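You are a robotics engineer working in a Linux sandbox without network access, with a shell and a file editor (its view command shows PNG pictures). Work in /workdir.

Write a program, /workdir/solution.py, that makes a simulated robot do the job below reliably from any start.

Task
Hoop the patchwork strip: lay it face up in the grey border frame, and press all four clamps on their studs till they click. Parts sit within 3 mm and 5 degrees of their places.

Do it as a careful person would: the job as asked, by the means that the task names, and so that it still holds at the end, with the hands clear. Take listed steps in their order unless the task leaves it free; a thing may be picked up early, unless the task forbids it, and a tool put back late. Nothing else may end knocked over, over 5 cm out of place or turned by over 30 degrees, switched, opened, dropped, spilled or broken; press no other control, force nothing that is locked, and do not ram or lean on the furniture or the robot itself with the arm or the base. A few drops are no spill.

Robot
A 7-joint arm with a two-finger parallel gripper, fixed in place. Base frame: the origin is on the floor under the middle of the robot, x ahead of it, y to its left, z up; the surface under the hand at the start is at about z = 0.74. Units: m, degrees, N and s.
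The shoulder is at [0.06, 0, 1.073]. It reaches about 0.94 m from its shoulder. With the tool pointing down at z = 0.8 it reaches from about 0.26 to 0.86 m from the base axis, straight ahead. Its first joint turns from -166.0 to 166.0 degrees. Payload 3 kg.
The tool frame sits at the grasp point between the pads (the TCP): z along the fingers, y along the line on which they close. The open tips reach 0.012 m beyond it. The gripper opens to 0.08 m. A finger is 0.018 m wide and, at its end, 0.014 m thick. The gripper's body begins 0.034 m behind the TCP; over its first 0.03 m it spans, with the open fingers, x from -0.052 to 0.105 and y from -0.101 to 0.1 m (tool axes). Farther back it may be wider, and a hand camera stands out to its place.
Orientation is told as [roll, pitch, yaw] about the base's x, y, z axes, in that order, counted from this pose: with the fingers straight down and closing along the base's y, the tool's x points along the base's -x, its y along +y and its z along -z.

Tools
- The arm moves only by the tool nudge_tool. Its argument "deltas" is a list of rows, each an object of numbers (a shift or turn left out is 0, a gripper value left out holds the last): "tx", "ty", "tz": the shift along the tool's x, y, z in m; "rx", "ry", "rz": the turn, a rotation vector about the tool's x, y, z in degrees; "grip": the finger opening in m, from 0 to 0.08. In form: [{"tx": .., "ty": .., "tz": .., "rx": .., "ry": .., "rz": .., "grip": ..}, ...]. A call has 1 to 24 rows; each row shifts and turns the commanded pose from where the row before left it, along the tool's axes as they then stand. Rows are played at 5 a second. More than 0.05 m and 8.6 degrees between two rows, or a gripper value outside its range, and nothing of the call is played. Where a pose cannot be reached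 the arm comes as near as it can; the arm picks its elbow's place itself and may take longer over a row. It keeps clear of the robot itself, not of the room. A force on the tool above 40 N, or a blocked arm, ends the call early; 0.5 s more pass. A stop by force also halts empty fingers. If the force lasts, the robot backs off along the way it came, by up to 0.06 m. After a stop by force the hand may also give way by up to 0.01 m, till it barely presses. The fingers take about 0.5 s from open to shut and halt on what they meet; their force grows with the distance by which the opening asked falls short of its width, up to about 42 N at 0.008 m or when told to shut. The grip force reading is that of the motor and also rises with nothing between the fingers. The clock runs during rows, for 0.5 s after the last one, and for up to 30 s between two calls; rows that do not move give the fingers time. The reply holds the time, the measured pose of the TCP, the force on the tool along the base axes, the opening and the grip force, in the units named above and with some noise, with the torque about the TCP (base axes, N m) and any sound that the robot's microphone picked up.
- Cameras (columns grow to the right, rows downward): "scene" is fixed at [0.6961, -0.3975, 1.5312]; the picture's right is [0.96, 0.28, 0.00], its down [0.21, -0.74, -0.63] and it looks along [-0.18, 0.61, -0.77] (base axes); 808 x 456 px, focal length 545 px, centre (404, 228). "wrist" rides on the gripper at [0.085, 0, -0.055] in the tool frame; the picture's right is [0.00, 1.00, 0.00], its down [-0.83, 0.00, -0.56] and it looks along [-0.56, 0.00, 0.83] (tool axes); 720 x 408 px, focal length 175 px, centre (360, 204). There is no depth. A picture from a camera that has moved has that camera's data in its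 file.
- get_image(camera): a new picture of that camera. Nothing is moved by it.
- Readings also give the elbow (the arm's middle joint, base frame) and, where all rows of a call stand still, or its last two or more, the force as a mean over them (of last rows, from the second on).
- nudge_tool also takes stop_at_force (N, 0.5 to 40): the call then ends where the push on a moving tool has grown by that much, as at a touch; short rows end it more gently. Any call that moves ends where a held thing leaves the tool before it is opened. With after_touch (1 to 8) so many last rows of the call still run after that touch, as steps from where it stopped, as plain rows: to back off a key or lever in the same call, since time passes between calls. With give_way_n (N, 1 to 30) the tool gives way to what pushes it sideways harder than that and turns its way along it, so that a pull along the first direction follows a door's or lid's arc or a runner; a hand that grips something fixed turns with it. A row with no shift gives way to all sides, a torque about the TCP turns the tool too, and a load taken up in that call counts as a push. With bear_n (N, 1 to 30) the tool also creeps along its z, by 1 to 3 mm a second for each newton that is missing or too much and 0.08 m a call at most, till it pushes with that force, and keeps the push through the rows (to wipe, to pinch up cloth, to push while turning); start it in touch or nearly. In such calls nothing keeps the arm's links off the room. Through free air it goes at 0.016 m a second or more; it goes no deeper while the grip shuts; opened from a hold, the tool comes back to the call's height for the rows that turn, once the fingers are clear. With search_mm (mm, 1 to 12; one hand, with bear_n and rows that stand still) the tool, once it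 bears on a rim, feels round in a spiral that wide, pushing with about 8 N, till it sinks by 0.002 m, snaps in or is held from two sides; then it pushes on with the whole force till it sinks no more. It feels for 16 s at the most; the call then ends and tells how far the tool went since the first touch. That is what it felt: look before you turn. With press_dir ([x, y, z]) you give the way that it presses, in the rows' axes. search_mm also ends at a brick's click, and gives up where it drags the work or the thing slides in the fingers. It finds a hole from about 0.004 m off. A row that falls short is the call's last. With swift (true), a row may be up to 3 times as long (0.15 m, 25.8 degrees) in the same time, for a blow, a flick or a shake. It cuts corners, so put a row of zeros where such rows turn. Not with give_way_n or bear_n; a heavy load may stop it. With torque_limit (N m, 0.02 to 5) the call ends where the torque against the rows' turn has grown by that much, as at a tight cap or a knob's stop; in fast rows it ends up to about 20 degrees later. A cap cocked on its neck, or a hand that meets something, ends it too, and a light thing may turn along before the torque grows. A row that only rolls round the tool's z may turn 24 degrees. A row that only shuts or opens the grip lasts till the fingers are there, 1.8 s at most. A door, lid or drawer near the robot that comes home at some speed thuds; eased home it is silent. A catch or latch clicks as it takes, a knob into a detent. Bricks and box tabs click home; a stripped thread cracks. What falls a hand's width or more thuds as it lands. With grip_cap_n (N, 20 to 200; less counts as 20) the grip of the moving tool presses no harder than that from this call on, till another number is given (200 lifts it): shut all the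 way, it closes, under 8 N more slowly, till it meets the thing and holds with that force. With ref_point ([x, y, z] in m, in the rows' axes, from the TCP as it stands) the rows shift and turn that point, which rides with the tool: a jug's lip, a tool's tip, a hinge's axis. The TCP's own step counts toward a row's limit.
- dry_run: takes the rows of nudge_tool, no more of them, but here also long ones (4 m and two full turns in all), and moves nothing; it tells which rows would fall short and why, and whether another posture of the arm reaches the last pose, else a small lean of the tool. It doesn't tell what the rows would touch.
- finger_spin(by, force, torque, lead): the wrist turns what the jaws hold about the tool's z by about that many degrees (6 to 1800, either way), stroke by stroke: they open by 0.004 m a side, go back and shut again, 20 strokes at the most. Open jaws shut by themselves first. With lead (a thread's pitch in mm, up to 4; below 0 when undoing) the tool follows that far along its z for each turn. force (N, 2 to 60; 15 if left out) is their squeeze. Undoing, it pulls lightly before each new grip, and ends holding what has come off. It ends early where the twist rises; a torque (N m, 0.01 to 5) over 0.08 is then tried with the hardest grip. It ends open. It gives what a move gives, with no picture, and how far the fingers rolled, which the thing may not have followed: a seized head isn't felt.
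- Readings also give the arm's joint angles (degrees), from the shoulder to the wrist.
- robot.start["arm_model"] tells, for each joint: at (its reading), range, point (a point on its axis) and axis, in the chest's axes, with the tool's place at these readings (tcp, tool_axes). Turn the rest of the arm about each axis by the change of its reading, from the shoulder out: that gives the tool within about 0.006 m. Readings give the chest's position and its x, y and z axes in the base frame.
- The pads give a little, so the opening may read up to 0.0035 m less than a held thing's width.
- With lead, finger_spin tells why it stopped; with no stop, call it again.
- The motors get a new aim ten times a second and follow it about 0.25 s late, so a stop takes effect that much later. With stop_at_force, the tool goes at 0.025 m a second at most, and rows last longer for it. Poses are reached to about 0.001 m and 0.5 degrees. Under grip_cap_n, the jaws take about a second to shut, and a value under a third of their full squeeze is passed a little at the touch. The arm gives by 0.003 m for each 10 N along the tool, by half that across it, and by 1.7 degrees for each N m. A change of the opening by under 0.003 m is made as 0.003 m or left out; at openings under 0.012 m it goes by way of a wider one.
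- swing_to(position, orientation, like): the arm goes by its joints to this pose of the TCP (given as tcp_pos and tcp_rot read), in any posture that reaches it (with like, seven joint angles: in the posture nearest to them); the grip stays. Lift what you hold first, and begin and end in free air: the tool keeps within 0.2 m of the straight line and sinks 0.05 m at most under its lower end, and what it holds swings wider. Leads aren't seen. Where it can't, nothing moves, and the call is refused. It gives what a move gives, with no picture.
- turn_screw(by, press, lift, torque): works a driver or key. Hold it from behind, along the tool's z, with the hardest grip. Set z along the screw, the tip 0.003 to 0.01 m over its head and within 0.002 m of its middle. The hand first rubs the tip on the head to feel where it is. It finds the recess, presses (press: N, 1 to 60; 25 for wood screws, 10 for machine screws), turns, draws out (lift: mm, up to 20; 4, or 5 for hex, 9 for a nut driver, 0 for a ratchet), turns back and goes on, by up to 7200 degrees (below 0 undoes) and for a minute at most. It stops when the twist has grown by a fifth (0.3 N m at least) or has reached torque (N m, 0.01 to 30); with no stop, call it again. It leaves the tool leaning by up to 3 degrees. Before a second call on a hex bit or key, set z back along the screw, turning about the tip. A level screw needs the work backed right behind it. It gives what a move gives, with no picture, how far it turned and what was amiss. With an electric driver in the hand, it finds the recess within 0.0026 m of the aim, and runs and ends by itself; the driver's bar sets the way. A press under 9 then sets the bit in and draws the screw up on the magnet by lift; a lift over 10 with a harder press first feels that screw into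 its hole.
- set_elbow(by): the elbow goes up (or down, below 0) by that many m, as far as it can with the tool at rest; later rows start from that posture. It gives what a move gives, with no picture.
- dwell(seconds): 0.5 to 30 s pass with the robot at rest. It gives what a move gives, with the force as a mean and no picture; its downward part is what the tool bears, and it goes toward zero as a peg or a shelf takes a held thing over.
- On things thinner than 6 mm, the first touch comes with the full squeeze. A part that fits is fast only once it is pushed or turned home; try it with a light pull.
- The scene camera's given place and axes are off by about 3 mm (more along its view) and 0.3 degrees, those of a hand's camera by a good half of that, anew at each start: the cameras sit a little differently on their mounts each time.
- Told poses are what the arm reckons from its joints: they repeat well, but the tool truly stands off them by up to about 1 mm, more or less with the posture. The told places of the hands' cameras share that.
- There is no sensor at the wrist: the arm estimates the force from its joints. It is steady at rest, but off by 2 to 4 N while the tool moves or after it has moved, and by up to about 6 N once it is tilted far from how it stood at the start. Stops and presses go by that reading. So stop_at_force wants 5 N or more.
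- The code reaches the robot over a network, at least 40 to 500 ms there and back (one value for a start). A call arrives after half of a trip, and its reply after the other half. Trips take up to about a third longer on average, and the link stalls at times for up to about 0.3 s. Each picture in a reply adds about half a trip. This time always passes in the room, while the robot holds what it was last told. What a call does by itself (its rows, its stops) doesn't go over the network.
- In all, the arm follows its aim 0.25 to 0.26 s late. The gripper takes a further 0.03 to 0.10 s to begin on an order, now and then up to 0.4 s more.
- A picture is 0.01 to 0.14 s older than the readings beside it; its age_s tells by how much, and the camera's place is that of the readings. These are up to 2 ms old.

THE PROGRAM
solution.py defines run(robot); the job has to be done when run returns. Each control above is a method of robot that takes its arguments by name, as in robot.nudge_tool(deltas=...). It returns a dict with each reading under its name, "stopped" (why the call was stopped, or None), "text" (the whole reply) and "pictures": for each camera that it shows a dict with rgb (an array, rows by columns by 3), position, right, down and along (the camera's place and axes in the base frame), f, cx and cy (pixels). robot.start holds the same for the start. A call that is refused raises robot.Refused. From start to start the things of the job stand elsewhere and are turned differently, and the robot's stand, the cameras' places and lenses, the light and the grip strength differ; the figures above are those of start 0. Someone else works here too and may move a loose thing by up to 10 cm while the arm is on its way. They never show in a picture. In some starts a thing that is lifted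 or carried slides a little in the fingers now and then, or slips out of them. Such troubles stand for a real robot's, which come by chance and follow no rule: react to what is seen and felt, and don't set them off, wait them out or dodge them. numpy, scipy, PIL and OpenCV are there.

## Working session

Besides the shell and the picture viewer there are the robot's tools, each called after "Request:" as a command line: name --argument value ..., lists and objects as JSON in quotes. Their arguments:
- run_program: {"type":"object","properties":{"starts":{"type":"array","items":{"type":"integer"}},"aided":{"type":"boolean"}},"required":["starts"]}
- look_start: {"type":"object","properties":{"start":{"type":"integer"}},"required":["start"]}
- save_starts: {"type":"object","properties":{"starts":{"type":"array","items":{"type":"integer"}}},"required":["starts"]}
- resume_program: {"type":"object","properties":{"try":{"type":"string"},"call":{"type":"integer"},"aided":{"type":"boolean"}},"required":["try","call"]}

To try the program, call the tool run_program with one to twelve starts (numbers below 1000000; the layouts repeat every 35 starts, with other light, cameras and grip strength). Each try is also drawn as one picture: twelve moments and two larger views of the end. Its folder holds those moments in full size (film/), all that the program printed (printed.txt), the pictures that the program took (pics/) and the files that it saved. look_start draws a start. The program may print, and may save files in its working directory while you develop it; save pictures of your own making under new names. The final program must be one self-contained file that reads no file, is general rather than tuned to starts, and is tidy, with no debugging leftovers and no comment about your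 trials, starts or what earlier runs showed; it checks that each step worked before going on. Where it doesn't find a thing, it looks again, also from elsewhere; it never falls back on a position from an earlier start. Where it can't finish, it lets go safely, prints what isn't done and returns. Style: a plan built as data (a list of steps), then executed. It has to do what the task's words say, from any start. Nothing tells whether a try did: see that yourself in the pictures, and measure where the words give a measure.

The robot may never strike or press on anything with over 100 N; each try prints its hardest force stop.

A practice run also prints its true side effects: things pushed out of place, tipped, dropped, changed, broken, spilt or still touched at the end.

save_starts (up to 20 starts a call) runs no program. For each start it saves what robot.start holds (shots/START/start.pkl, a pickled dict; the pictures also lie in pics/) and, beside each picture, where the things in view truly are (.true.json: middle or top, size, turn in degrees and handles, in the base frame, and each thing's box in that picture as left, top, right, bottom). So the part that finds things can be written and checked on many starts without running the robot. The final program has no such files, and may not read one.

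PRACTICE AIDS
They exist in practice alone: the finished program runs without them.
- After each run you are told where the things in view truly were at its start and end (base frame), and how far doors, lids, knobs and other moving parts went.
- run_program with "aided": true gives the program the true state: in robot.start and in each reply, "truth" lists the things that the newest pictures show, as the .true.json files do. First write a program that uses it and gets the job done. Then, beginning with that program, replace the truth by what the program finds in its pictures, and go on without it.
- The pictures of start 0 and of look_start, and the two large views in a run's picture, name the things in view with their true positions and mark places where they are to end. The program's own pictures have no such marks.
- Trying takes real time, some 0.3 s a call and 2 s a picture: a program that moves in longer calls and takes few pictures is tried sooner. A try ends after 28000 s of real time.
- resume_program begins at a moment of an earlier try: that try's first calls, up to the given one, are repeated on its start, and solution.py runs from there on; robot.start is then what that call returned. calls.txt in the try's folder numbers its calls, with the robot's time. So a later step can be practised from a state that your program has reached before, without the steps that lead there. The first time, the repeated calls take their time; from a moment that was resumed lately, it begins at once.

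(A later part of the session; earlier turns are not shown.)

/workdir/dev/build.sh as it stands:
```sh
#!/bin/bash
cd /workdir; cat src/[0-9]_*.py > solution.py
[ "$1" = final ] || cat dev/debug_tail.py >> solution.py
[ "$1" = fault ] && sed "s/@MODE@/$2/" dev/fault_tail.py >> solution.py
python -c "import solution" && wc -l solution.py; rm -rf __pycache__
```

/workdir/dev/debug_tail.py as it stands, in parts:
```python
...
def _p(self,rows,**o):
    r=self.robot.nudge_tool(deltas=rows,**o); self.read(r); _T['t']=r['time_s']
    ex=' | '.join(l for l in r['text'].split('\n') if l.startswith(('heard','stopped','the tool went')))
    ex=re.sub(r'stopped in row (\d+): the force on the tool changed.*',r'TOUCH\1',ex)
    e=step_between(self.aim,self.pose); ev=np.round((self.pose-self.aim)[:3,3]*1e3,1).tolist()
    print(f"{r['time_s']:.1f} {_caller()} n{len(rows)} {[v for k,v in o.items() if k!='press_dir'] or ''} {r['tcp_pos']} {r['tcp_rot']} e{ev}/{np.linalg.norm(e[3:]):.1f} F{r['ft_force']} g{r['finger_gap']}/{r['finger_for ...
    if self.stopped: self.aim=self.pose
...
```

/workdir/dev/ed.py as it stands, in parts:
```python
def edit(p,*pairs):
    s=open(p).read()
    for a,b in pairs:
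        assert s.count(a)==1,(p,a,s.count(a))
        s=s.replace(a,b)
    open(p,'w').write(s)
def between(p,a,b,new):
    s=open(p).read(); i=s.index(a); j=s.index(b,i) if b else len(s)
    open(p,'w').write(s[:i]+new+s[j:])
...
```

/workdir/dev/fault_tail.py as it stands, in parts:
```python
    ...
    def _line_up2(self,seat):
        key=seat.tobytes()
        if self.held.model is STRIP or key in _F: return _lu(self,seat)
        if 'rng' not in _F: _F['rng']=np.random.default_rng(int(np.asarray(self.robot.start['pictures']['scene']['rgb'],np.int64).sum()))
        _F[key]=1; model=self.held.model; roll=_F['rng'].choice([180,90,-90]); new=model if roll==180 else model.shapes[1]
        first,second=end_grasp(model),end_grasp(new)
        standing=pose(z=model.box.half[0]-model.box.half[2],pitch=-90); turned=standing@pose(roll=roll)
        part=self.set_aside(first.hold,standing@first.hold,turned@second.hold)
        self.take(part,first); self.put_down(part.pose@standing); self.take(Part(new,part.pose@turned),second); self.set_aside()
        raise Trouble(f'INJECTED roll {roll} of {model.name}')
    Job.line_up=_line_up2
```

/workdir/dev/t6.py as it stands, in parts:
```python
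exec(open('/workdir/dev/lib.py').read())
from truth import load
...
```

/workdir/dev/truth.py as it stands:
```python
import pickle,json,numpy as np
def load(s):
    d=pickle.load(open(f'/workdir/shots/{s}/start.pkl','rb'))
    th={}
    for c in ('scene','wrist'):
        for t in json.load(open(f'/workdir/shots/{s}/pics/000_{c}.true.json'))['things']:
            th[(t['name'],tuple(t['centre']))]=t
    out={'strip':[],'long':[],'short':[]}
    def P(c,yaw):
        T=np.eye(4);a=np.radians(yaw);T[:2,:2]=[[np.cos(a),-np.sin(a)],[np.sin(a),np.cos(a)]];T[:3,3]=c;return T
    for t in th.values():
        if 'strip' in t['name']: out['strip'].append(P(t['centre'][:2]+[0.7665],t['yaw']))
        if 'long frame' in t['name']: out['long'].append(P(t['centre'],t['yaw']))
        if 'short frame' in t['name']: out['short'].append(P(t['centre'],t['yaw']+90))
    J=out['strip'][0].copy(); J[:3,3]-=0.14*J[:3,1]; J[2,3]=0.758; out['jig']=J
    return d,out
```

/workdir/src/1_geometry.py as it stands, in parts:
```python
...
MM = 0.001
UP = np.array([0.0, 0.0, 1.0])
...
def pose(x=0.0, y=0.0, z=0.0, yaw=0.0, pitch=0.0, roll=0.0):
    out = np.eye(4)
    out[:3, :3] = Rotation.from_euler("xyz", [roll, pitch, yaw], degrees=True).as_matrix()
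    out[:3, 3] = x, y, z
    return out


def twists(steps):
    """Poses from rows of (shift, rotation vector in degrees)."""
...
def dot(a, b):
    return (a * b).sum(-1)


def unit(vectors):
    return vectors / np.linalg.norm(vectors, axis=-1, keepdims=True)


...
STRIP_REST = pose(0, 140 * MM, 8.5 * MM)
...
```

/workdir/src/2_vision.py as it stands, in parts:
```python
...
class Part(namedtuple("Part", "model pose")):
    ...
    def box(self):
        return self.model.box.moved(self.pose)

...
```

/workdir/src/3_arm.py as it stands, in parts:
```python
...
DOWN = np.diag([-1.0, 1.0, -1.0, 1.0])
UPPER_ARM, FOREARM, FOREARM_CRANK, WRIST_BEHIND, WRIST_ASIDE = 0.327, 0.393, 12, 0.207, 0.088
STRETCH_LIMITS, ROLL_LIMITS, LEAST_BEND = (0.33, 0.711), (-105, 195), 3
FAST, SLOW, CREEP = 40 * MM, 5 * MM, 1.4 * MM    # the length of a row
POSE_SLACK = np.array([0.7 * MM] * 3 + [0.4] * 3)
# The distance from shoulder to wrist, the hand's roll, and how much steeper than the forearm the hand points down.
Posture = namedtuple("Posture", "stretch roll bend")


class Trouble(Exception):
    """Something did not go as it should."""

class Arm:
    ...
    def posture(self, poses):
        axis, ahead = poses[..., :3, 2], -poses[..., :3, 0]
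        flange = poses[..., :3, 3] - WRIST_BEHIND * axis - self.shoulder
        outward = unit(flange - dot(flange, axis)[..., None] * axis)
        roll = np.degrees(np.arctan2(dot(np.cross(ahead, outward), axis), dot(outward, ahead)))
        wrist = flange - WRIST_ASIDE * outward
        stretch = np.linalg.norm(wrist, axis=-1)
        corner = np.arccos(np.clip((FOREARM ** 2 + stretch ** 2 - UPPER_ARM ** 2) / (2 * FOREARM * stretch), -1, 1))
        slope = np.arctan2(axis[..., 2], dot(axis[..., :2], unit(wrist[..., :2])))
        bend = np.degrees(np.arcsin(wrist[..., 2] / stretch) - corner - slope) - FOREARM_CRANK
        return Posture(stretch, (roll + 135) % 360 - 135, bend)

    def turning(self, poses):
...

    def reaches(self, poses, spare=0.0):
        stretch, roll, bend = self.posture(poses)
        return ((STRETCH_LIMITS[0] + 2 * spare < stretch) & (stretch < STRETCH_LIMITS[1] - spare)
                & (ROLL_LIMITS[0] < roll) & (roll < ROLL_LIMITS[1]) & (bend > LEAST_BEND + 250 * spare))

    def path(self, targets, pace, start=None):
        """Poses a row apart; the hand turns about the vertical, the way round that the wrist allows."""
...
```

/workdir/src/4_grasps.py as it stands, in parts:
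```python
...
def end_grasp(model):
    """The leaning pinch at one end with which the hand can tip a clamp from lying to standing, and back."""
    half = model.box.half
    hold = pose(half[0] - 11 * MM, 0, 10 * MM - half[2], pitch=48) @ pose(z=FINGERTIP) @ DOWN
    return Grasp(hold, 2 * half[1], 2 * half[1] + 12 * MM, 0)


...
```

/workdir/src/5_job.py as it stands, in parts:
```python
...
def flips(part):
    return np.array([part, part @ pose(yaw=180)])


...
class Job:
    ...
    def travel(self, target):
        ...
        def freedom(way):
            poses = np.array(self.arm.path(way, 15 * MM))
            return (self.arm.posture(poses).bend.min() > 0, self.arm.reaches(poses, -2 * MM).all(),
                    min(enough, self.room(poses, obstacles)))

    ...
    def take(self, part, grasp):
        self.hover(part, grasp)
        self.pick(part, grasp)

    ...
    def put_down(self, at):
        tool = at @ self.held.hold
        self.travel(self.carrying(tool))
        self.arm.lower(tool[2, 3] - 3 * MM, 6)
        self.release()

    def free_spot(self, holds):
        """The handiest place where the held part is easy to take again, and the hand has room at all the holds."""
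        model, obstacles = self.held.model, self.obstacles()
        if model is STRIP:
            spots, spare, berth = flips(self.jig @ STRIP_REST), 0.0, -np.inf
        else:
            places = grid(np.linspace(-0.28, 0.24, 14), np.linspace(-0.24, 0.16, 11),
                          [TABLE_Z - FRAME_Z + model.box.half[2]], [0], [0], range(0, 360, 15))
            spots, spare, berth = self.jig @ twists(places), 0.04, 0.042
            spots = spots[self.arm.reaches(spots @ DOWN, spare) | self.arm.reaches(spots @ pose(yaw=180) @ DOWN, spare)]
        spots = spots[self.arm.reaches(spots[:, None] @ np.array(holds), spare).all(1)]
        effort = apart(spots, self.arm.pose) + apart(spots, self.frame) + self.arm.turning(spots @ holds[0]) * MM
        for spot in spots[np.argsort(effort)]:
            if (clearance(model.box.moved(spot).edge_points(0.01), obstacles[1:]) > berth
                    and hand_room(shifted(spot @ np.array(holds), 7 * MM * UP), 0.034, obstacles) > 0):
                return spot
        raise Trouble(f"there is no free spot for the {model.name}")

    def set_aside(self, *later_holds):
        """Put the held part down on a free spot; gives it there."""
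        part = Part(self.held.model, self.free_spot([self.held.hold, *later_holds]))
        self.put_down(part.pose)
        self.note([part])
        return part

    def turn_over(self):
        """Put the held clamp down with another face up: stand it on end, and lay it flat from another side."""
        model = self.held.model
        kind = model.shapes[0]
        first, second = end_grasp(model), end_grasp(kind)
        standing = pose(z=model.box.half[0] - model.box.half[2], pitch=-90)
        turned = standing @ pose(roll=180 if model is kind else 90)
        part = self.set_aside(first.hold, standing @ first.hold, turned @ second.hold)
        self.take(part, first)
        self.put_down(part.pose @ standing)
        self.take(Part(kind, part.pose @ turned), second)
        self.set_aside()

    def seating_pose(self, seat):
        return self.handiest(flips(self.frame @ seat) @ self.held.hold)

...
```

```bash
cd /workdir; cat dev/ed.py; cat > /tmp/e1.py <<'EOF'
import sys; sys.path.insert(0,'/workdir/dev')
from ed import *
edit(A,('''        outward = unit(flange - dot(flange, axis)[..., None] * axis)
        roll = np.degrees(np.arctan2(dot(np.cross(ahead, outward), axis), dot(outward, ahead)))
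        wrist = flange - WRIST_ASIDE * outward
        stretch = np.linalg.norm(wrist, axis=-1)
        corner = np.arccos(np.clip((FOREARM ** 2 + stretch ** 2 - UPPER_ARM ** 2) / (2 * FOREARM * stretch), -1, 1))
        slope = np.arctan2(axis[..., 2], dot(axis[..., :2], unit(wrist[..., :2])))
        bend = np.degrees(np.arcsin(wrist[..., 2] / stretch) - corner - slope) - FOREARM_CRANK
        return Posture(stretch, (roll + 135) % 360 - 135, bend)
''','''        wrist = flange - WRIST_ASIDE * unit(flange - dot(flange, axis)[..., None] * axis)
        stretch, heading = np.linalg.norm(wrist, axis=-1), unit(wrist * (1, 1, 0))
        corner = np.arccos(np.clip((FOREARM ** 2 + stretch ** 2 - UPPER_ARM ** 2) / (2 * FOREARM * stretch), -1, 1))
        slope = np.arcsin(wrist[..., 2] / stretch) - corner - FOREARM_CRANK
        forearm = np.cos(slope)[..., None] * heading + np.sin(slope)[..., None] * UP
        roll = np.degrees(np.arctan2(dot(np.cross(ahead, forearm), axis), dot(forearm, ahead)))
        bend = np.degrees(slope - np.arctan2(axis[..., 2], dot(axis, heading)))
        return Posture(stretch, (roll + 135) % 360 - 135, bend)
'''),
('''UPPER_ARM, FOREARM, FOREARM_CRANK, WRIST_BEHIND, WRIST_ASIDE = 0.327, 0.393, 12, 0.207, 0.088
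STRETCH_LIMITS, ROLL_LIMITS, LEAST_BEND = (0.33, 0.711), (-105, 195), 3
''','''UPPER_ARM, FOREARM, FOREARM_CRANK, WRIST_BEHIND, WRIST_ASIDE = 0.327, 0.393, np.radians(12), 0.207, 0.088
'''),
('''Posture = namedtuple("Posture", "stretch roll bend")
''','''Posture = namedtuple("Posture", "stretch roll bend")
LIMITS = np.array([Posture(0.33, -105, 3), Posture(0.711, 195, 180)])
EASY_LIMITS = np.array([Posture(0.41, -95, 13), Posture(0.67, 185, 180)])
PASSING_LIMITS = np.array([Posture(0.326, -110, 2.5), Posture(0.713, 200, 180)])
'''),
('''    def reaches(self, poses, spare=0.0):
        stretch, roll, bend = self.posture(poses)
        return ((STRETCH_LIMITS[0] + 2 * spare < stretch) & (stretch < STRETCH_LIMITS[1] - spare)
                & (ROLL_LIMITS[0] < roll) & (roll < ROLL_LIMITS[1]) & (bend > LEAST_BEND + 250 * spare))
''','''    def reaches(self, poses, limits=LIMITS):
        posture = np.stack(self.posture(poses), axis=-1)
        return ((limits[0] < posture) & (posture < limits[1])).all(-1)
'''))
edit(J,('self.arm.reaches(poses, -2 * MM).all()','self.arm.reaches(poses, PASSING_LIMITS).all()'),
('''            spots, spare, berth = flips(self.jig @ STRIP_REST), 0.0, -np.inf''','''            spots, limits, berth = flips(self.jig @ STRIP_REST), LIMITS, -np.inf'''),
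('''            spots, spare, berth = self.jig @ twists(places), 0.04, 0.042
            spots = spots[self.arm.reaches(spots @ DOWN, spare) | self.arm.reaches(spots @ pose(yaw=180) @ DOWN, spare)]
        spots = spots[self.arm.reaches(spots[:, None] @ np.array(holds), spare).all(1)]
''','''            spots, limits, berth = self.jig @ twists(places), EASY_LIMITS, 0.042
            spots = spots[self.arm.reaches(spots[:, None] @ flips(np.eye(4)) @ DOWN, limits).any(1)]
        spots = spots[self.arm.reaches(spots[:, None] @ np.array(holds), limits).all(1)]
'''))
edit('/workdir/dev/debug_tail.py',("""{r['finger_force']} {ex[:170]}")""","""{r['finger_force']} J{[round(x) for x in r['joint angles']]}~{-self.posture(self.pose).roll:.0f} {ex[:170]}")"""))
EOF
python /tmp/e1.py; grep -n 'spare\|STRETCH_L\|ROLL_L' src/*.py dev/t6.py; cat dev/t6.py; (time python dev/t6.py) 2>&1 | tail -45
```

```text
def edit(p,*pairs):
    s=open(p).read()
    for a,b in pairs:
        assert s.count(a)==1,(p,a,s.count(a))
        s=s.replace(a,b)
    open(p,'w').write(s)
def between(p,a,b,new):
    s=open(p).read(); i=s.index(a); j=s.index(b,i) if b else len(s)
    open(p,'w').write(s[:i]+new+s[j:])
V,A,G,J,GEO='src/2_vision.py','src/3_arm.py','src/4_grasps.py','src/5_job.py','src/1_geometry.py'
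exec(open('/workdir/dev/lib.py').read())
from truth import load
class R: pass
for s in range(35):
    d,o=load(s); r=R(); r.start=d; arm=Arm(r); J=o['jig']
    parts=[Part(m,T) for m,k in((STRIP,'strip'),(LONG,'long'),(SHORT,'short')) for T in o[k]]
    out=''; t=time.time()
    for p in parts:
        m,T=p
        obs=[b.moved(J) for b in [BENCH,BOARD,FRAME,*STOPS,*STUDS,*RESTS,*KEEP_OUT]]+[q.box for q in parts if q is not p and q.model is not STRIP]
        g,room=best_grasp(arm,p,obs)
        if g is None: out+=f' | {m.name[:5]} NONE r={np.hypot(T[0,3]-.06,T[1,3]):.3f}'; continue
        if g.cost<.1 and room>.004: continue
        e=Rotation.from_matrix((g.hold@DOWN)[:3,:3]).as_euler('xyz',degrees=True); tip=placed(g.hold,np.array([[0,0,.012]]))[0]*1e3
        out+=f' | {m.name[:5]} room{room*1e3:.1f} off{tip[0]+tip[1]:.0f} z{tip[2]+m.box.half[2]*1e3:.0f} lean{e[1]:.0f} sl{e[0]:.0f} w{g.width*1e3:.0f} b{arm.posture(T@g.hold).bend:.0f}'
    print(s,np.round(J[:2,3],2),out)
print(arm.posture(arm.pose),d['joint angles'])
0 [0.61 0.19]  | long  room6.0 off0 z5 lean-10 sl0 w22 b54 | short room6.0 off14 z3 lean0 sl0 w22 b59
1 [0.61 0.29]  | long  room2.0 off6 z8 lean-10 sl-6 w22 b49
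2 [0.66 0.29]  | strip room17.5 off14 z-1 lean0 sl0 w55 b62 | long  room6.0 off0 z6 lean-20 sl0 w22 b41
3 [0.61 0.09]  | short room2.8 off0 z3 lean0 sl0 w42 b26
4 [0.61 0.34]  | long  room6.0 off42 z8 lean-30 sl0 w22 b35
5 [0.61 0.09]  | short room6.0 off0 z5 lean-10 sl0 w42 b44
6 [0.61 0.29]  | long  room3.4 off0 z6 lean0 sl11 w22 b47 | short room6.0 off0 z5 lean-10 sl0 w22 b51
7 [0.61 0.19]  | long  room6.0 off-42 z6 lean-20 sl0 w22 b44 | long  room5.0 off14 z3 lean0 sl0 w22 b11 | short room2.9 off14 z3 lean0 sl0 w22 b59
8 [0.61 0.29] 
9 [0.61 0.19]  | long  room6.0 off-6 z8 lean-10 sl6 w22 b50
10 [0.61 0.19]  | long  room4.7 off0 z3 lean0 sl0 w22 b44 | long  room6.0 off6 z5 lean-10 sl0 w22 b47 | short room3.2 off14 z3 lean0 sl0 w22 b25
11 [ 0.28 -0.58]  | long  room6.0 off0 z5 lean-10 sl0 w22 b44
12 [0.61 0.39]  | strip room17.5 off6 z-1 lean0 sl0 w55 b61 | long  room6.0 off-14 z8 lean-30 sl0 w22 b28
13 [0.66 0.29]  | strip room17.5 off14 z-1 lean0 sl0 w55 b62
14 [0.61 0.09]  | short room4.4 off6 z3 lean0 sl0 w22 b37
15 [0.66 0.24]  | short room6.0 off14 z3 lean0 sl0 w22 b60
16 [0.61 0.29]  | long  room6.0 off6 z6 lean20 sl0 w22 b20 | short room6.0 off0 z5 lean-10 sl0 w42 b48
17 [0.61 0.19]  | long  room6.0 off0 z6 lean20 sl0 w22 b17 | short room2.5 off14 z3 lean0 sl0 w22 b60
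18 [ 0.61 -0.11]  | short room6.0 off-6 z3 lean0 sl0 w22 b13 | short room6.0 off0 z3 lean0 sl0 w42 b36
19 [0.61 0.34]  | long  room1.6 off14 z9 lean40 sl0 w22 b20
20 [0.61 0.39]  | strip room17.5 off6 z-1 lean0 sl0 w55 b61 | short room6.0 off0 z5 lean-10 sl0 w22 b44
21 [0.61 0.19]  | short room6.0 off0 z3 lean0 sl0 w42 b58
22 [ 0.61 -0.01]  | long  room3.8 off-52 z9 lean-20 sl11 w22 b42
23 [ 0.61 -0.11] 
24 [0.66 0.29]  | strip room17.5 off0 z0 lean10 sl0 w55 b55 | short room5.2 off0 z7 lean0 sl6 w42 b20
25 [0.66 0.29]  | strip room17.5 off14 z-1 lean0 sl0 w55 b62 | short room6.0 off6 z6 lean-20 sl0 w22 b36
26 [0.61 0.09]  | long  room3.3 off0 z3 lean0 sl0 w22 b10
27 [0.61 0.19]  | short room6.0 off0 z3 lean0 sl0 w42 b23
28 [0.61 0.09]  | long  room5.0 off28 z3 lean0 sl0 w22 b16
29 [0.61 0.19]  | short room3.6 off-6 z3 lean0 sl0 w22 b20
30 [0.61 0.19]  | long  room4.3 off-52 z3 lean0 sl0 w22 b38
31 [0.61 0.09]  | long  room5.9 off0 z6 lean0 sl6 w22 b48 | short room5.9 off0 z5 lean-10 sl0 w42 b43
32 [0.61 0.09] 
33 [0.61 0.09]  | short room6.0 off0 z6 lean-20 sl0 w22 b33 | short room3.6 off0 z3 lean0 sl0 w22 b35
34 [0.61 0.29]  | long  room3.7 off14 z3 lean0 sl0 w22 b28 | short room6.0 off0 z8 lean-30 sl0 w42 b26 | short room2.5 off0 z9 lean0 sl0 w22 b58
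Posture(stretch=np.float64(0.42883653187900117), roll=np.float64(-76.00804841987377), bend=np.float64(57.822893191915945)) [75.4, -12.0, 0.7, 134.3, 0.2, 57.8, 75.9]

real	0m2.817s
user	0m2.889s
sys	0m0.063s
```

```bash
cd /workdir; time python dev/t9.py
```

```text
0  NONE 9/11/40-58 NONE 14/3/39-59
1  NONE 9/6/38-62 NONE 14/3/42-62
2  NONE 9/4/37-61 NONE 14/7/45-66
3  NONE NONE 9/9/42-65 9/12/42-66 NONE NONE 14/6/41-61 15/6/41-61
4  NONE 9/3/44-67 NONE 15/6/47-66
5  NONE NONE 9/9/42-65 9/12/42-66 NONE NONE 14/6/41-61 15/6/41-61
6  NONE 9/11/43-66 NONE 15/4/44-66
7  NONE 9/7/40-63 NONE 15/19/43-65
8  NONE 9/3/35-60 NONE 15/6/40-60
9  NONE 9/3/37-60 NONE 15/10/47-67
10  NONE 9/11/39-58 NONE 14/3/39-59
11  NONE NONE 9/10/42-65 9/11/42-66 NONE NONE 15/8/44-64 14/8/44-64
12  NONE 9/7/40-63 NONE 15/4/39-61
13  NONE 15/15/37-60 NONE 21/7/38-60
14  NONE NONE 9/9/42-65 9/12/42-66 NONE NONE 14/6/41-61 15/6/41-61
15  NONE 15/14/36-58 NONE 15/12/40-58
16  NONE 9/3/35-60 NONE 14/3/42-62
17  NONE 9/11/39-58 NONE 14/3/39-59
18  NONE NONE 9/10/42-65 9/10/41-65 NONE NONE 10/7/45-65 10/7/45-65
19  NONE 9/4/36-60 NONE 14/10/46-65
20  NONE 9/7/40-63 NONE 15/4/39-61
21  NONE 9/11/39-58 NONE 14/3/39-59
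22  NONE NONE 9/5/40-63 9/9/40-65 NONE NONE 14/4/44-65 14/9/41-65
23  NONE NONE 9/8/43-66 9/8/43-66 NONE NONE 14/19/45-65 14/19/45-65
24  NONE 15/15/37-60 NONE 15/12/41-61
25  NONE 9/4/37-61 NONE 21/17/40-60
26  NONE NONE 15/10/42-65 15/10/42-65 NONE NONE 14/10/44-66 14/10/44-66
27  NONE 9/11/40-58 NONE 14/3/39-59
28  NONE NONE 14/8/36-57 14/8/36-57 NONE NONE 17/6/37-57 15/6/37-57
29  NONE 9/12/43-67 NONE 15/10/47-67
30  NONE 9/9/43-66 NONE 15/11/46-66
31  NONE NONE 9/9/42-65 9/12/42-66 NONE NONE 13/4/37-57 13/4/37-57
32  NONE NONE 9/9/42-65 9/12/42-66 NONE NONE 14/6/41-61 15/6/41-61
33  NONE NONE 9/9/42-65 9/9/42-65 NONE NONE 14/6/41-61 15/6/41-61
34  NONE 14/3/35-60 NONE 15/16/41-60
real	1m15.180s
user	1m13.893s
sys	0m1.276s
```

```bash
cd /workdir; cat > /tmp/e2.py <<'EOF'
import sys; sys.path.insert(0,'/workdir/dev')
from ed import *
between(J,'    def turn_over(self):','    def seating_pose','''    def quarter_turn(self):
        """Stand the clamp that is held by its end upright, and take it again from its next side."""
        model = self.held.model
        other = next(shape for shape in model.shapes if shape is not model)
        standing = pose(z=model.box.half[0] - model.box.half[2], pitch=-90)
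        turned, grasp = standing @ pose(roll=90), end_grasp(other)
        spot = self.free_spot([standing @ self.held.hold, turned @ grasp.hold])
        self.put_down(spot @ standing)
        self.take(Part(other, spot @ turned), grasp)

    def turn_over(self):
        """Put the held clamp down with another face up: the other way up, or flat if it was on its side."""
        model = self.held.model
        grasp = end_grasp(model)
        self.take(self.set_aside(grasp.hold), grasp)
        self.quarter_turn()
        if model is model.shapes[0]:
            self.quarter_turn()
        self.set_aside()

''')
between('/workdir/dev/fault_tail.py',"        _F[key]=1; model=self.held.model; roll=","        raise Trouble(f'INJECTED roll","""        _F[key]=1; model=self.held.model; roll=_F['rng'].choice([90,180,270],p=[.4,.4,.2])
        g=end_grasp(model); self.take(self.set_aside(g.hold),g)
        for _ in range(roll//90): self.quarter_turn()
        self.set_aside()
""")
EOF
python /tmp/e2.py; time python dev/t9.py
```

```text
0  9/6/37-61 9/6/37-61 17/3/39-59 14/3/39-59
1  9/7/40-65 9/10/41-65 19/3/40-62 21/3/40-62
2  9/10/40-63 9/10/40-64 19/7/44-66 21/7/44-66
3  6/12/42-66 9/8/42-66 8/12/42-66 9/8/42-66 17/4/40-61 17/8/45-66 15/4/39-61 15/8/45-66
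4  9/8/47-67 9/8/47-67 17/6/47-66 14/6/46-66
5  9/16/45-66 9/8/42-66 9/16/45-66 9/8/42-66 16/8/45-66 16/10/46-66 14/8/45-66 14/10/46-66
6  9/10/47-67 9/4/47-66 22/5/36-57 21/5/36-57
7  9/10/44-67 9/10/44-67 16/19/44-65 14/6/40-61
8  9/4/35-60 9/3/35-60 22/6/40-60 21/6/40-60
9  9/8/45-66 9/11/38-61 16/10/43-67 14/9/43-67
10  9/6/37-61 9/6/37-61 16/6/47-67 14/6/46-67
11  9/16/39-59 9/10/43-66 9/16/39-59 9/10/43-65 17/11/41-59 18/6/45-65 15/11/41-59 15/6/45-66
12  9/5/43-66 9/5/44-66 22/5/42-61 21/5/42-61
13  17/16/37-60 15/15/37-60 23/7/38-60 21/7/38-60
14  9/16/45-66 9/10/46-66 9/16/45-66 9/10/46-66 16/8/45-66 16/10/46-66 14/8/45-66 14/10/46-66
15  9/10/36-59 9/10/36-59 22/12/42-58 21/3/40-58
16  9/5/35-60 9/5/35-60 19/3/40-62 21/3/40-62
17  9/6/35-58 14/6/37-61 16/3/39-59 14/3/39-59
18  9/11/42-65 9/9/40-65 9/11/43-65 9/9/40-65 16/5/44-65 16/5/43-65 14/5/44-66 14/5/43-66
19  9/8/39-63 9/8/39-63 19/10/43-65 21/10/43-65
20  9/3/42-66 9/3/42-66 22/5/42-61 21/5/42-61
21  9/6/37-61 9/6/37-61 16/3/39-59 14/3/39-59
22  9/8/43-67 9/6/41-64 9/10/42-65 9/6/41-65 16/4/45-65 16/4/44-65 14/9/44-65 14/9/44-65
23  9/8/45-66 9/5/42-66 6/8/44-67 9/5/42-66 18/9/46-66 5/18/45-65 15/8/46-67 14/18/45-65
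24  17/16/37-60 10/12/37-60 17/8/39-60 22/9/40-60
25  9/10/38-61 9/10/38-61 17/4/40-60 14/4/40-60
26  9/8/42-67 11/4/42-67 9/12/42-65 12/7/42-66 16/8/45-66 16/10/46-66 14/8/45-66 14/10/46-66
27  9/6/37-61 9/6/37-61 17/3/39-59 14/3/39-59
28  9/16/37-57 16/6/34-57 10/16/37-57 14/6/34-57 17/6/37-57 18/6/37-57 15/6/37-57 15/7/37-57
29  9/10/46-66 9/10/46-67 18/10/48-67 14/6/47-67
30  9/10/47-67 9/10/47-67 15/5/47-66 14/11/47-67
31  9/16/45-66 9/8/42-66 9/16/45-66 9/8/42-66 16/8/45-66 16/10/46-66 14/8/45-66 14/10/46-66
32  9/16/45-66 9/10/46-66 9/16/45-66 9/10/46-66 16/8/45-66 15/10/46-66 14/8/45-66 14/10/46-66
33  9/6/40-65 9/9/44-67 9/6/40-65 9/3/40-63 16/3/40-61 16/6/42-61 14/3/40-61 14/6/42-61
34  16/7/36-60 14/7/36-60 22/6/38-60 21/6/38-60
real	3m2.237s
user	3m0.039s
sys	0m2.165s
```

```bash
cd /workdir; dev/build.sh fault flip
```

```text
1483 solution.py
```

Request:
run_program --starts '[53,46,39,57]'

```text
start 53: the program ran to its end; ended at 843 s after 352 calls; force stops 1, the hardest at 49 N; side effects: none; picture: runs/029_start53/film.png
truly, at the start (base frame, m): patchwork strip middle [0.753, -0.113, 0.766], turned -90.0 degrees; long frame clamp middle [0.846, 0.075, 0.747], turned 83.0 degrees; long frame clamp middle [0.741, -0.31, 0.747], turned 70.0 degrees; short frame clamp middle [0.529, 0.041, 0.747], turned 137.0 degrees; short frame clamp middle [0.672, -0.264, 0.747], turned -95.0 degrees; thumb nut middle [0.58, -0.443, 0.762], turned -90.0 degrees; number ring middle [0.632, -0.443, 0.76], turned -90.0 degrees; border frame middle [0.613, -0.113, 0.758], turned -90.0 degrees; parts board middle [0.658, -0.443, 0.752], turned 0.0 degrees; tension spring middle [0.684, -0.443, 0.766], turned -90.0 degrees; spring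 cup middle [0.736, -0.443, 0.76], turned -90.0 degrees; tensioner block middle [0.648, -0.583, 0.788], turned -90.0 degrees
truly, at the end (base frame, m): patchwork strip middle [0.614, -0.114, 0.756], turned -90.0 degrees; long frame clamp middle [0.648, -0.114, 0.765], turned 90.0 degrees; long frame clamp middle [0.58, -0.114, 0.765], turned 90.0 degrees; short frame clamp middle [0.614, -0.2, 0.765], turned -89.0 degrees; short frame clamp middle [0.614, -0.027, 0.765], turned -90.0 degrees; border frame middle [0.614, -0.114, 0.758], turned -90.0 degrees; number ring middle [0.632, -0.443, 0.76], turned -90.0 degrees; thumb nut middle [0.58, -0.443, 0.762], turned -90.0 degrees; tension spring middle [0.684, -0.443, 0.766], turned -90.0 degrees; parts board middle [0.658, -0.443, 0.752], turned 0.0 degrees; spring cup middle [0.736, -0.443, 0.76], turned -90.0 degrees; tensioner block middle [0.648, -0.583, 0.788], turned -90.0 degrees
!!!!! 141.1 the fingers met something on the way to the long clamp on its side
!!!!! 205.8 the arm was stopped: stopped in row 6: the held thing left the tool; the commanded pose is now the measured one
!!!!! 301.9 INJECTED roll 90 of long clamp
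!!!!! 384.5 the arm was stopped: stopped in row 22: the held thing left the tool; the commanded pose is now the measured one
!!!!! 436.3 the arm was stopped: stopped in row 7: the held thing left the tool; the commanded pose is now the measured one
!!!!! 594.8 the arm was stopped: stopped in row 6: the held thing left the tool; the commanded pose is now the measured one
!!!!! 698.8 the fingers met something on the way to the short clamp
!!!!! 777.9 the fingers met something on the way to the short clamp
!!!!! 793.6 the fingers met something on the way to the short clamp
!!! clicks 4 pops 0 searches 1 smooth 2 aside 8 drag 0 tip-press 3 turned 2
The strip is hooped.

start 46: the program ran to its end; ended at 1236 s after 546 calls; force stops 2, the hardest at 52 N; side effects: none; picture: runs/029_start46/film.png
truly, at the start (base frame, m): patchwork strip middle [0.382, -0.683, 0.766], turned -135.0 degrees; long frame clamp middle [0.538, -0.577, 0.747], turned 162.0 degrees; long frame clamp middle [0.164, -0.801, 0.747], turned -81.0 degrees; short frame clamp middle [0.207, -0.41, 0.747], turned 170.0 degrees; short frame clamp middle [0.095, -0.716, 0.747], turned -58.0 degrees
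truly, at the end (base frame, m): patchwork strip middle [0.282, -0.585, 0.756], turned -135.0 degrees; long frame clamp middle [0.258, -0.561, 0.765], turned 45.0 degrees; long frame clamp middle [0.307, -0.609, 0.765], turned 45.0 degrees; short frame clamp middle [0.221, -0.646, 0.765], turned -135.0 degrees; short frame clamp middle [0.344, -0.524, 0.765], turned -135.0 degrees; border frame middle [0.283, -0.585, 0.758], turned -135.0 degrees; number ring middle [0.063, -0.831, 0.76], turned -135.0 degrees; thumb nut middle [0.026, -0.794, 0.762], turned -135.0 degrees; tension spring middle [0.1, -0.868, 0.766], turned -135.0 degrees; parts board middle [0.081, -0.849, 0.752], turned -45.0 degrees; spring cup middle [0.136, -0.904, 0.76], turned -135.0 degrees; tensioner block middle [-0.025, -0.941, 0.788], turned -135.0 degrees
!!!!! 132.1 INJECTED roll 90 of long clamp
!!!!! 349.1 INJECTED roll 90 of long clamp
!!!!! 423.4 the arm was stopped: stopped in row 5: the held thing left the tool; the commanded pose is now the measured one
!!!!! 460.8 the arm was stopped: stopped in row 5: the held thing left the tool; the commanded pose is now the measured one
!!!!! 633.3 INJECTED roll 270 of short clamp
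!!!!! 861.3 the fingers did not close on the short clamp on its side
!!!!! 1014.2 INJECTED roll 180 of short clamp
!!!!! 1195.1 the short clamp did not click
!!! clicks 4 pops 0 searches 0 smooth 0 aside 16 drag 0 tip-press 6 turned 5
The strip is hooped.

start 39: the program ran to its end; ended at 1500 s after 641 calls; force stops 3, the hardest at 47 N; side effects: none; picture: runs/029_start39/film.png
truly, at the start (base frame, m): patchwork strip middle [0.753, 0.337, 0.766], turned -90.0 degrees; long frame clamp middle [0.707, 0.588, 0.747], turned 178.0 degrees; long frame clamp middle [0.576, 0.123, 0.747], turned -160.0 degrees; short frame clamp middle [0.421, 0.383, 0.747], turned 63.0 degrees; short frame clamp middle [0.753, 0.18, 0.747], turned 18.0 degrees
truly, at the end (base frame, m): patchwork strip middle [0.614, 0.338, 0.756], turned -90.0 degrees; long frame clamp middle [0.58, 0.338, 0.765], turned 91.0 degrees; long frame clamp middle [0.648, 0.338, 0.765], turned -90.0 degrees; short frame clamp middle [0.613, 0.424, 0.765], turned 91.0 degrees; short frame clamp middle [0.614, 0.251, 0.765], turned 91.0 degrees; border frame middle [0.614, 0.338, 0.758], turned -90.0 degrees; number ring middle [0.632, 0.007, 0.76], turned -90.0 degrees; thumb nut middle [0.58, 0.007, 0.762], turned -90.0 degrees; tension spring middle [0.684, 0.007, 0.766], turned -90.0 degrees; parts board middle [0.658, 0.007, 0.752], turned 0.0 degrees; spring cup middle [0.736, 0.007, 0.76], turned -90.0 degrees; tensioner block middle [0.648, -0.133, 0.788], turned -90.0 degrees
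!!!!! 170.2 INJECTED roll 90 of long clamp
!!!!! 464.9 the long clamp did not click
!!!!! 627.0 INJECTED roll 90 of long clamp
!!!!! 896.2 INJECTED roll 270 of short clamp
!!!!! 1188.7 the short clamp did not click
!!!!! 1368.9 INJECTED roll 270 of short clamp
!!! clicks 4 pops 0 searches 4 smooth 2 aside 21 drag 0 tip-press 6 turned 6
The strip is hooped.

start 57: the program ran to its end; ended at 1430 s after 612 calls; force stops 2, the hardest at 47 N; side effects: none; picture: runs/029_start57/film.png
truly, at the start (base frame, m): patchwork strip middle [0.753, -0.013, 0.766], turned -90.0 degrees; long frame clamp middle [0.911, 0.075, 0.747], turned -66.0 degrees; long frame clamp middle [0.515, -0.238, 0.747], turned 178.0 degrees; short frame clamp middle [0.762, 0.192, 0.747], turned -60.0 degrees; short frame clamp middle [0.746, -0.187, 0.747], turned -47.0 degrees; border frame middle [0.613, -0.013, 0.758], turned -90.0 degrees
truly, at the end (base frame, m): patchwork strip middle [0.614, -0.014, 0.756], turned -90.0 degrees; long frame clamp middle [0.648, -0.014, 0.765], turned -90.0 degrees; long frame clamp middle [0.58, -0.014, 0.765], turned -90.0 degrees; short frame clamp middle [0.613, -0.1, 0.765], turned 90.0 degrees; short frame clamp middle [0.614, 0.073, 0.765], turned 90.0 degrees; border frame middle [0.614, -0.014, 0.758], turned -90.0 degrees; number ring middle [0.632, -0.343, 0.76], turned -90.0 degrees; thumb nut middle [0.58, -0.343, 0.762], turned -90.0 degrees; tension spring middle [0.684, -0.343, 0.766], turned -90.0 degrees; parts board middle [0.658, -0.343, 0.752], turned 0.0 degrees; spring cup middle [0.736, -0.343, 0.76], turned -90.0 degrees; tensioner block middle [0.648, -0.483, 0.788], turned -90.0 degrees
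!!!!! 179.9 INJECTED roll 270 of long clamp
!!!!! 288.8 the arm was stopped: stopped in row 6: the held thing left the tool; the commanded pose is now the measured one
!!!!! 531.9 the fingers did not close on the long clamp on its side
!!!!! 646.1 the arm was stopped: stopped in row 8: the held thing left the tool; the commanded pose is now the measured one
!!!!! 782.7 INJECTED roll 90 of short clamp
!!!!! 1054.2 the short clamp did not click
!!!!! 1183.4 INJECTED roll 90 of short clamp
!!!!! 1224.0 the fingers met something on the way to the short clamp on its side
!!!!! 1262.0 the fingers met something on the way to the short clamp on its side
!!!!! 1300.9 the fingers met something on the way to the short clamp on its side
!!! clicks 4 pops 0 searches 2 smooth 0 aside 22 drag 0 tip-press 6 turned 9
The strip is hooped.
```

```bash
cd /workdir; f(){ grep -v 'search\|judged' runs/$1/log.txt | grep -B$3 -A$4 "^!!!!! $2" | cut -c1-235; echo ----; }; f 029_start53 141.1 10 8; f 029_start53 205.8 4 1;  f 029_start53 384.5 3 1; f 029_start53 436.3 3 1; f 029_start53 594.8 3 1;  f 029_start53 698.8 12 6
```

```text
115.7 pick/rise/move/follow n6  [0.4259, -0.363, 0.7958] [-0.2, 48.1, -119.8] e[0.0, 0.6, -0.7]/0.2 F[1.2, 0.6, -3.1] g0.0209/40.8 J[82, -45, -138, 117, 16, 53, 49]~24 
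   pic12 bring/take/pick/measure_held long clamp (454.9,-312.8,783.8) y-119.6 t0.2 sup 1.00 moved [-0.6, 0.4, -0.7, -0.0, 0.0, 0.1]
121.8 put_down/travel/move/follow n22  [0.4395, -0.3357, 0.8621] [-1.1, -12.1, -10.1] e[-0.1, 0.3, -0.7]/0.7 F[1.0, -2.7, -1.9] g0.0209/41.2 J[79, -23, -127, 141, -36, 18, -8]~-55 
125.3 put_down/travel/move/follow n13  [0.4462, -0.3227, 0.8957] [0.3, -42.1, 45.0] e[-0.3, -0.5, -0.3]/0.3 F[1.6, 0.0, -2.0] g0.0209/41.5 J[49, -66, -103, 134, -33, 44, -76]~-144 
129.1 quarter_turn/put_down/lower/follow n17 [6] [0.4467, -0.3216, 0.8582] [0.3, -42.1, 45.1] e[0.2, 0.6, 3.2]/0.2 F[1.2, -0.8, 0.9] g0.0209/40.7 J[52, -67, -108, 133, -36, 40, -78]~-148 TOUCH15
130.6 quarter_turn/put_down/release/grip n2 [200] [0.4467, -0.3217, 0.8582] [0.3, -42.1, 45.1] e[0.2, 0.5, 0.0]/0.2 F[1.1, -0.8, 0.5] g0.0299/0.1 J[52, -67, -108, 133, -36, 40, -78]~-148 
132.8 release/rise/move/follow n7  [0.4462, -0.322, 0.9035] [0.3, -42.1, 45.0] e[-0.3, 0.2, 0.3]/0.3 F[1.5, -0.1, -1.3] g0.0299/0.0 J[49, -65, -102, 134, -33, 44, -76]~-143 
136.6 hover/travel/move/follow n14  [0.4596, -0.3182, 0.9129] [-0.2, -42.3, 135.2] e[0.1, 0.0, -0.0]/0.4 F[0.2, -0.4, -0.3] g0.0299/0.1 J[84, -70, -102, 94, -43, 110, -139]~-177 
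138.1 quarter_turn/take/hover/grip n2 [200] [0.4596, -0.3182, 0.9129] [-0.2, -42.3, 135.2] e[0.1, 0.0, -0.0]/0.4 F[0.1, -0.3, -0.3] g0.0259/0.1 J[84, -70, -102, 94, -43, 110, -139]~-177 
141.1 take/pick/lower/follow n22 [8] [0.4605, -0.3183, 0.8749] [-0.3, -42.3, 135.2] e[1.0, -0.1, 17.0]/0.5 F[1.6, -1.2, 2.5] g0.0259/0.0 J[85, -72, -105, 95, -45, 107, -139]~-177 TOUCH11
!!!!! 141.1 the fingers met something on the way to the long clamp on its side
press on the far long clamp: the fingers met something on the way to the long clamp on its side
   grasp c0.0 room6.0 off0 z3.0 lean0 sl0 w22/34 stretch 0.709
145.4 hover/travel/move/follow n16  [0.8454, 0.0755, 0.8114] [0.1, -0.3, 82.8] e[1.0, -0.4, 1.4]/0.4 F[0.6, -1.4, 0.6] g0.0259/0.1 J[161, -81, -121, 48, -61, 75, -61]~-78 
146.9 hover/travel/move/follow n3  [0.8455, 0.0754, 0.8104] [0.1, -0.3, 82.8] e[1.1, -0.5, 0.4]/0.4 F[2.0, -0.8, 0.9] g0.0259/0.1 J[161, -81, -121, 48, -61, 75, -61]~-78 
148.3 bring/approach/hover/grip n2 [200] [0.8455, 0.0754, 0.8105] [0.1, -0.3, 82.8] e[0.6, -0.5, 0.5]/0.4 F[1.9, -0.8, 0.9] g0.0338/0.1 J[161, -81, -121, 48, -61, 75, -61]~-78 
   MEASURED long clamp (-186.4,234.2,-11.1) y172.5 t0.2
   grasp c0.0 room5.8 off0 z3.0 lean0 sl0 w22/34 stretch 0.711
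151.0 hover/travel/move/follow n3  [0.8464, 0.0753, 0.8104] [0.1, -0.3, 82.8] e[0.0, -0.1, 0.5]/0.1 F[0.9, -1.1, 0.9] g0.0338/0.1 J[162, -81, -121, 47, -61, 75, -61]~-78 
----
196.9 hover/travel/move/follow n7  [0.4964, -0.2592, 0.8137] [-4.6, -4.6, 50.6] e[-0.3, 0.1, -0.2]/0.2 F[1.9, -2.5, -0.5] g0.0338/0.1 J[75, -55, -112, 132, -76, 46, -35]~-96 
202.2 bring/pick/lower/follow n22 [8] [0.4965, -0.2587, 0.7587] [-4.6, -4.6, 50.6] e[-0.2, 0.6, -0.2]/0.2 F[1.6, -1.6, 2.0] g0.0338/0.2 J[80, -60, -120, 129, -83, 43, -32]~-105 
203.7 clamp/bring/pick/grip n2 [60] [0.4965, -0.2587, 0.7587] [-4.6, -4.6, 50.6] e[-0.2, 0.6, -0.2]/0.2 F[1.7, -1.7, 2.0] g0.0212/40.7 J[80, -60, -120, 129, -83, 43, -32]~-105 
205.8 pick/rise/move/follow n6  [0.4964, -0.2583, 0.7974] [-4.6, -4.6, 50.5] e[-0.3, 1.0, -0.7]/0.2 F[0.8, -1.3, -1.9] g0.0/31.6 J[77, -56, -115, 131, -78, 45, -34]~-98 stopped in row 6: the held thing left the tool; the commanded pose
!!!!! 205.8 the arm was stopped: stopped in row 6: the held thing left the tool; the commanded pose is now the measured one
press on the near long clamp: the arm was stopped: stopped in row 6: the held thing left the tool; the commanded pose is now the measured one
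----
378.5 pick/rise/move/follow n6  [0.4626, -0.3204, 0.8956] [0.2, -42.0, 135.3] e[0.2, 0.7, -0.2]/0.2 F[1.4, -1.3, -1.5] g0.0205/41.3 J[84, -78, -97, 93, -50, 114, -136]~-177 
   pic28 quarter_turn/take/pick/measure_held long clamp (456.2,-314.6,824.4) y130.6 t87.4 sup 0.96 moved [-13.4, 0.2, 2.2, -0.1, 2.6, -0.1]
384.5 put_down/travel/move/follow n22  [0.501, -0.2893, 0.9104] [-5.7, 21.3, 58.0] e[0.1, 0.3, -0.4]/0.2 F[1.5, -2.1, -0.3] g0.0/31.6 J[75, -57, -94, 128, -84, 80, -37]~-53 stopped in row 22: the held thing left the tool; the commanded
!!!!! 384.5 the arm was stopped: stopped in row 22: the held thing left the tool; the commanded pose is now the measured one
press on the near long clamp: the arm was stopped: stopped in row 22: the held thing left the tool; the commanded pose is now the measured one
----
433.4 pick/rise/move/follow n7  [0.554, -0.3013, 0.8069] [-7.1, -11.3, 3.5] e[-1.0, 0.0, 0.4]/0.2 F[1.0, 0.5, -2.0] g0.0212/40.9 J[78, -71, -109, 122, -94, 55, 17]~-38 
   pic32 clamp/bring/pick/measure_held long clamp (555.7,-302.5,798.9) y3.2 t12.5 sup 1.00 moved [-0.4, -0.3, 0.4, 0.7, 0.7, -0.3]
436.3 line_up/travel/move/follow n15  [0.5675, -0.2016, 0.7998] [-4.0, -5.6, 49.4] e[-12.0, -88.8, 6.5]/41.7 F[0.7, -2.9, 0.8] g0.0/31.4 J[84, -73, -108, 124, -86, 60, -24]~-85 stopped in row 7: the held thing left the tool; the comman
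!!!!! 436.3 the arm was stopped: stopped in row 7: the held thing left the tool; the commanded pose is now the measured one
press on the near long clamp: the arm was stopped: stopped in row 7: the held thing left the tool; the commanded pose is now the measured one
----
591.4 take/pick/lower/follow n22 [8] [0.619, 0.1278, 0.8576] [-0.2, -41.8, -179.5] e[0.1, 0.1, -0.3]/0.3 F[0.5, -0.6, 2.0] g0.0259/0.0 J[145, -82, -102, 77, -52, 113, -137]~-173 
592.9 quarter_turn/take/pick/grip n2 [60] [0.6189, 0.1278, 0.8577] [0.0, -41.4, -179.6] e[0.0, 0.1, -0.2]/0.6 F[0.7, -0.8, 0.5] g0.0133/40.9 J[145, -82, -102, 77, -52, 112, -137]~-172 
594.8 pick/rise/move/follow n6  [0.6183, 0.128, 0.8959] [0.0, -41.4, -179.6] e[-0.6, 0.3, 0.2]/0.6 F[2.0, -1.7, -1.5] g0.0/31.1 J[144, -79, -99, 77, -50, 115, -136]~-172 stopped in row 6: the held thing left the tool; the commanded pos
!!!!! 594.8 the arm was stopped: stopped in row 6: the held thing left the tool; the commanded pose is now the measured one
press on the near long clamp: the arm was stopped: stopped in row 6: the held thing left the tool; the commanded pose is now the measured one
----
669.1 hover/travel/move/follow n3  [0.5299, 0.0405, 0.8105] [0.2, 0.2, -47.0] e[0.4, 0.6, 0.6]/0.3 F[2.4, -2.2, 0.1] g0.054/0.1 J[113, -46, -115, 136, -68, 44, 97]~51 
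674.4 bring/pick/lower/follow n22 [8] [0.5292, 0.04, 0.7552] [0.2, 0.3, -47.0] e[-0.3, 0.1, 0.3]/0.4 F[-0.5, -1.7, 0.7] g0.054/0.1 J[119, -51, -124, 133, -76, 42, 101]~50 
675.8 clamp/bring/pick/grip n2 [60] [0.5291, 0.0398, 0.7553] [0.1, 0.2, -47.0] e[-0.4, -0.1, 0.4]/0.2 F[0.7, -0.4, 1.5] g0.0414/41.3 J[120, -51, -124, 133, -76, 42, 101]~51 
677.9 pick/rise/move/follow n6  [0.5293, 0.0396, 0.7929] [0.1, 0.2, -47.0] e[-0.2, -0.3, -0.6]/0.2 F[0.0, -0.1, -1.8] g0.0414/40.4 J[115, -48, -118, 136, -70, 44, 98]~51 
   pic49 clamp/bring/pick/measure_held short clamp (530.1,39.1,784.4) y-137.1 t1.1 sup 0.99 moved [-0.2, 0.7, -0.1, -1.1, 0.3, -0.1]
681.1 put_down/travel/move/follow n8  [0.5708, 0.0872, 0.7937] [-0.4, -0.7, 0.4] e[-0.2, -0.1, 0.2]/0.2 F[1.2, -2.0, 0.3] g0.0414/41.1 J[123, -56, -116, 127, -73, 51, 55]~11 
685.2 set_aside/put_down/lower/follow n17 [6] [0.5716, 0.0876, 0.7554] [-0.3, -0.7, 0.4] e[0.6, 0.3, 2.9]/0.1 F[2.1, -2.4, 1.9] g0.0414/40.9 J[126, -59, -121, 125, -78, 49, 57]~11 TOUCH16
686.5 set_aside/put_down/release/grip n2 [200] [0.5716, 0.0876, 0.7554] [-0.3, -0.7, 0.4] e[0.6, 0.3, 0.0]/0.1 F[2.1, -2.3, 1.4] g0.0497/0.1 J[126, -59, -121, 125, -78, 49, 57]~11 
688.8 release/rise/move/follow n7  [0.5709, 0.0874, 0.8002] [-0.4, -0.7, 0.4] e[-0.1, 0.1, -0.2]/0.2 F[0.6, -0.6, -1.0] g0.0497/0.0 J[122, -55, -115, 127, -72, 51, 55]~11 
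692.8 hover/travel/move/follow n15  [0.5727, 0.0689, 0.813] [-0.6, 47.9, -90.0] e[0.5, 0.4, -0.0]/0.4 F[0.7, -0.1, -1.1] g0.0497/0.1 J[104, -72, -114, 129, -32, 36, 96]~25 
694.2 bring/take/hover/grip n2 [200] [0.5728, 0.0689, 0.813] [-0.6, 47.9, -89.9] e[0.6, 0.4, -0.0]/0.5 F[0.8, -0.1, -1.2] g0.0335/0.1 J[104, -72, -114, 129, -32, 36, 96]~25 
698.8 take/pick/lower/follow n22 [8] [0.5727, 0.0697, 0.7638] [-0.5, 47.7, -89.9] e[0.5, 1.2, 5.8]/0.5 F[0.4, 1.0, 1.4] g0.0335/0.1 J[107, -75, -120, 126, -33, 33, 93]~20 TOUCH19
!!!!! 698.8 the fingers met something on the way to the short clamp
press on the left short clamp: the fingers met something on the way to the short clamp
701.1 recover/rise/move/follow n7  [0.5722, 0.0688, 0.8034] [-0.6, 47.9, -89.9] e[-0.0, 0.3, -0.4]/0.5 F[0.6, -0.1, -2.3] g0.0335/0.0 J[104, -72, -116, 128, -31, 35, 95]~24 
   grasp c0.0 room6.0 off0 z3.0 lean0 sl0 w22/34 stretch 0.539
704.9 hover/travel/move/follow n14  [0.5918, -0.3092, 0.81] [0.0, 0.1, -8.7] e[0.2, 0.3, 0.0]/0.2 F[-0.2, -1.3, -0.9] g0.0335/0.0 J[94, -62, -116, 107, -68, 59, 16]~-21 
   MEASURED short clamp (197.4,-22.7,-11.0) y-97.1 t0.1
   grasp c0.0 room6.0 off0 z3.0 lean0 sl0 w22/34 stretch 0.539
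----
```

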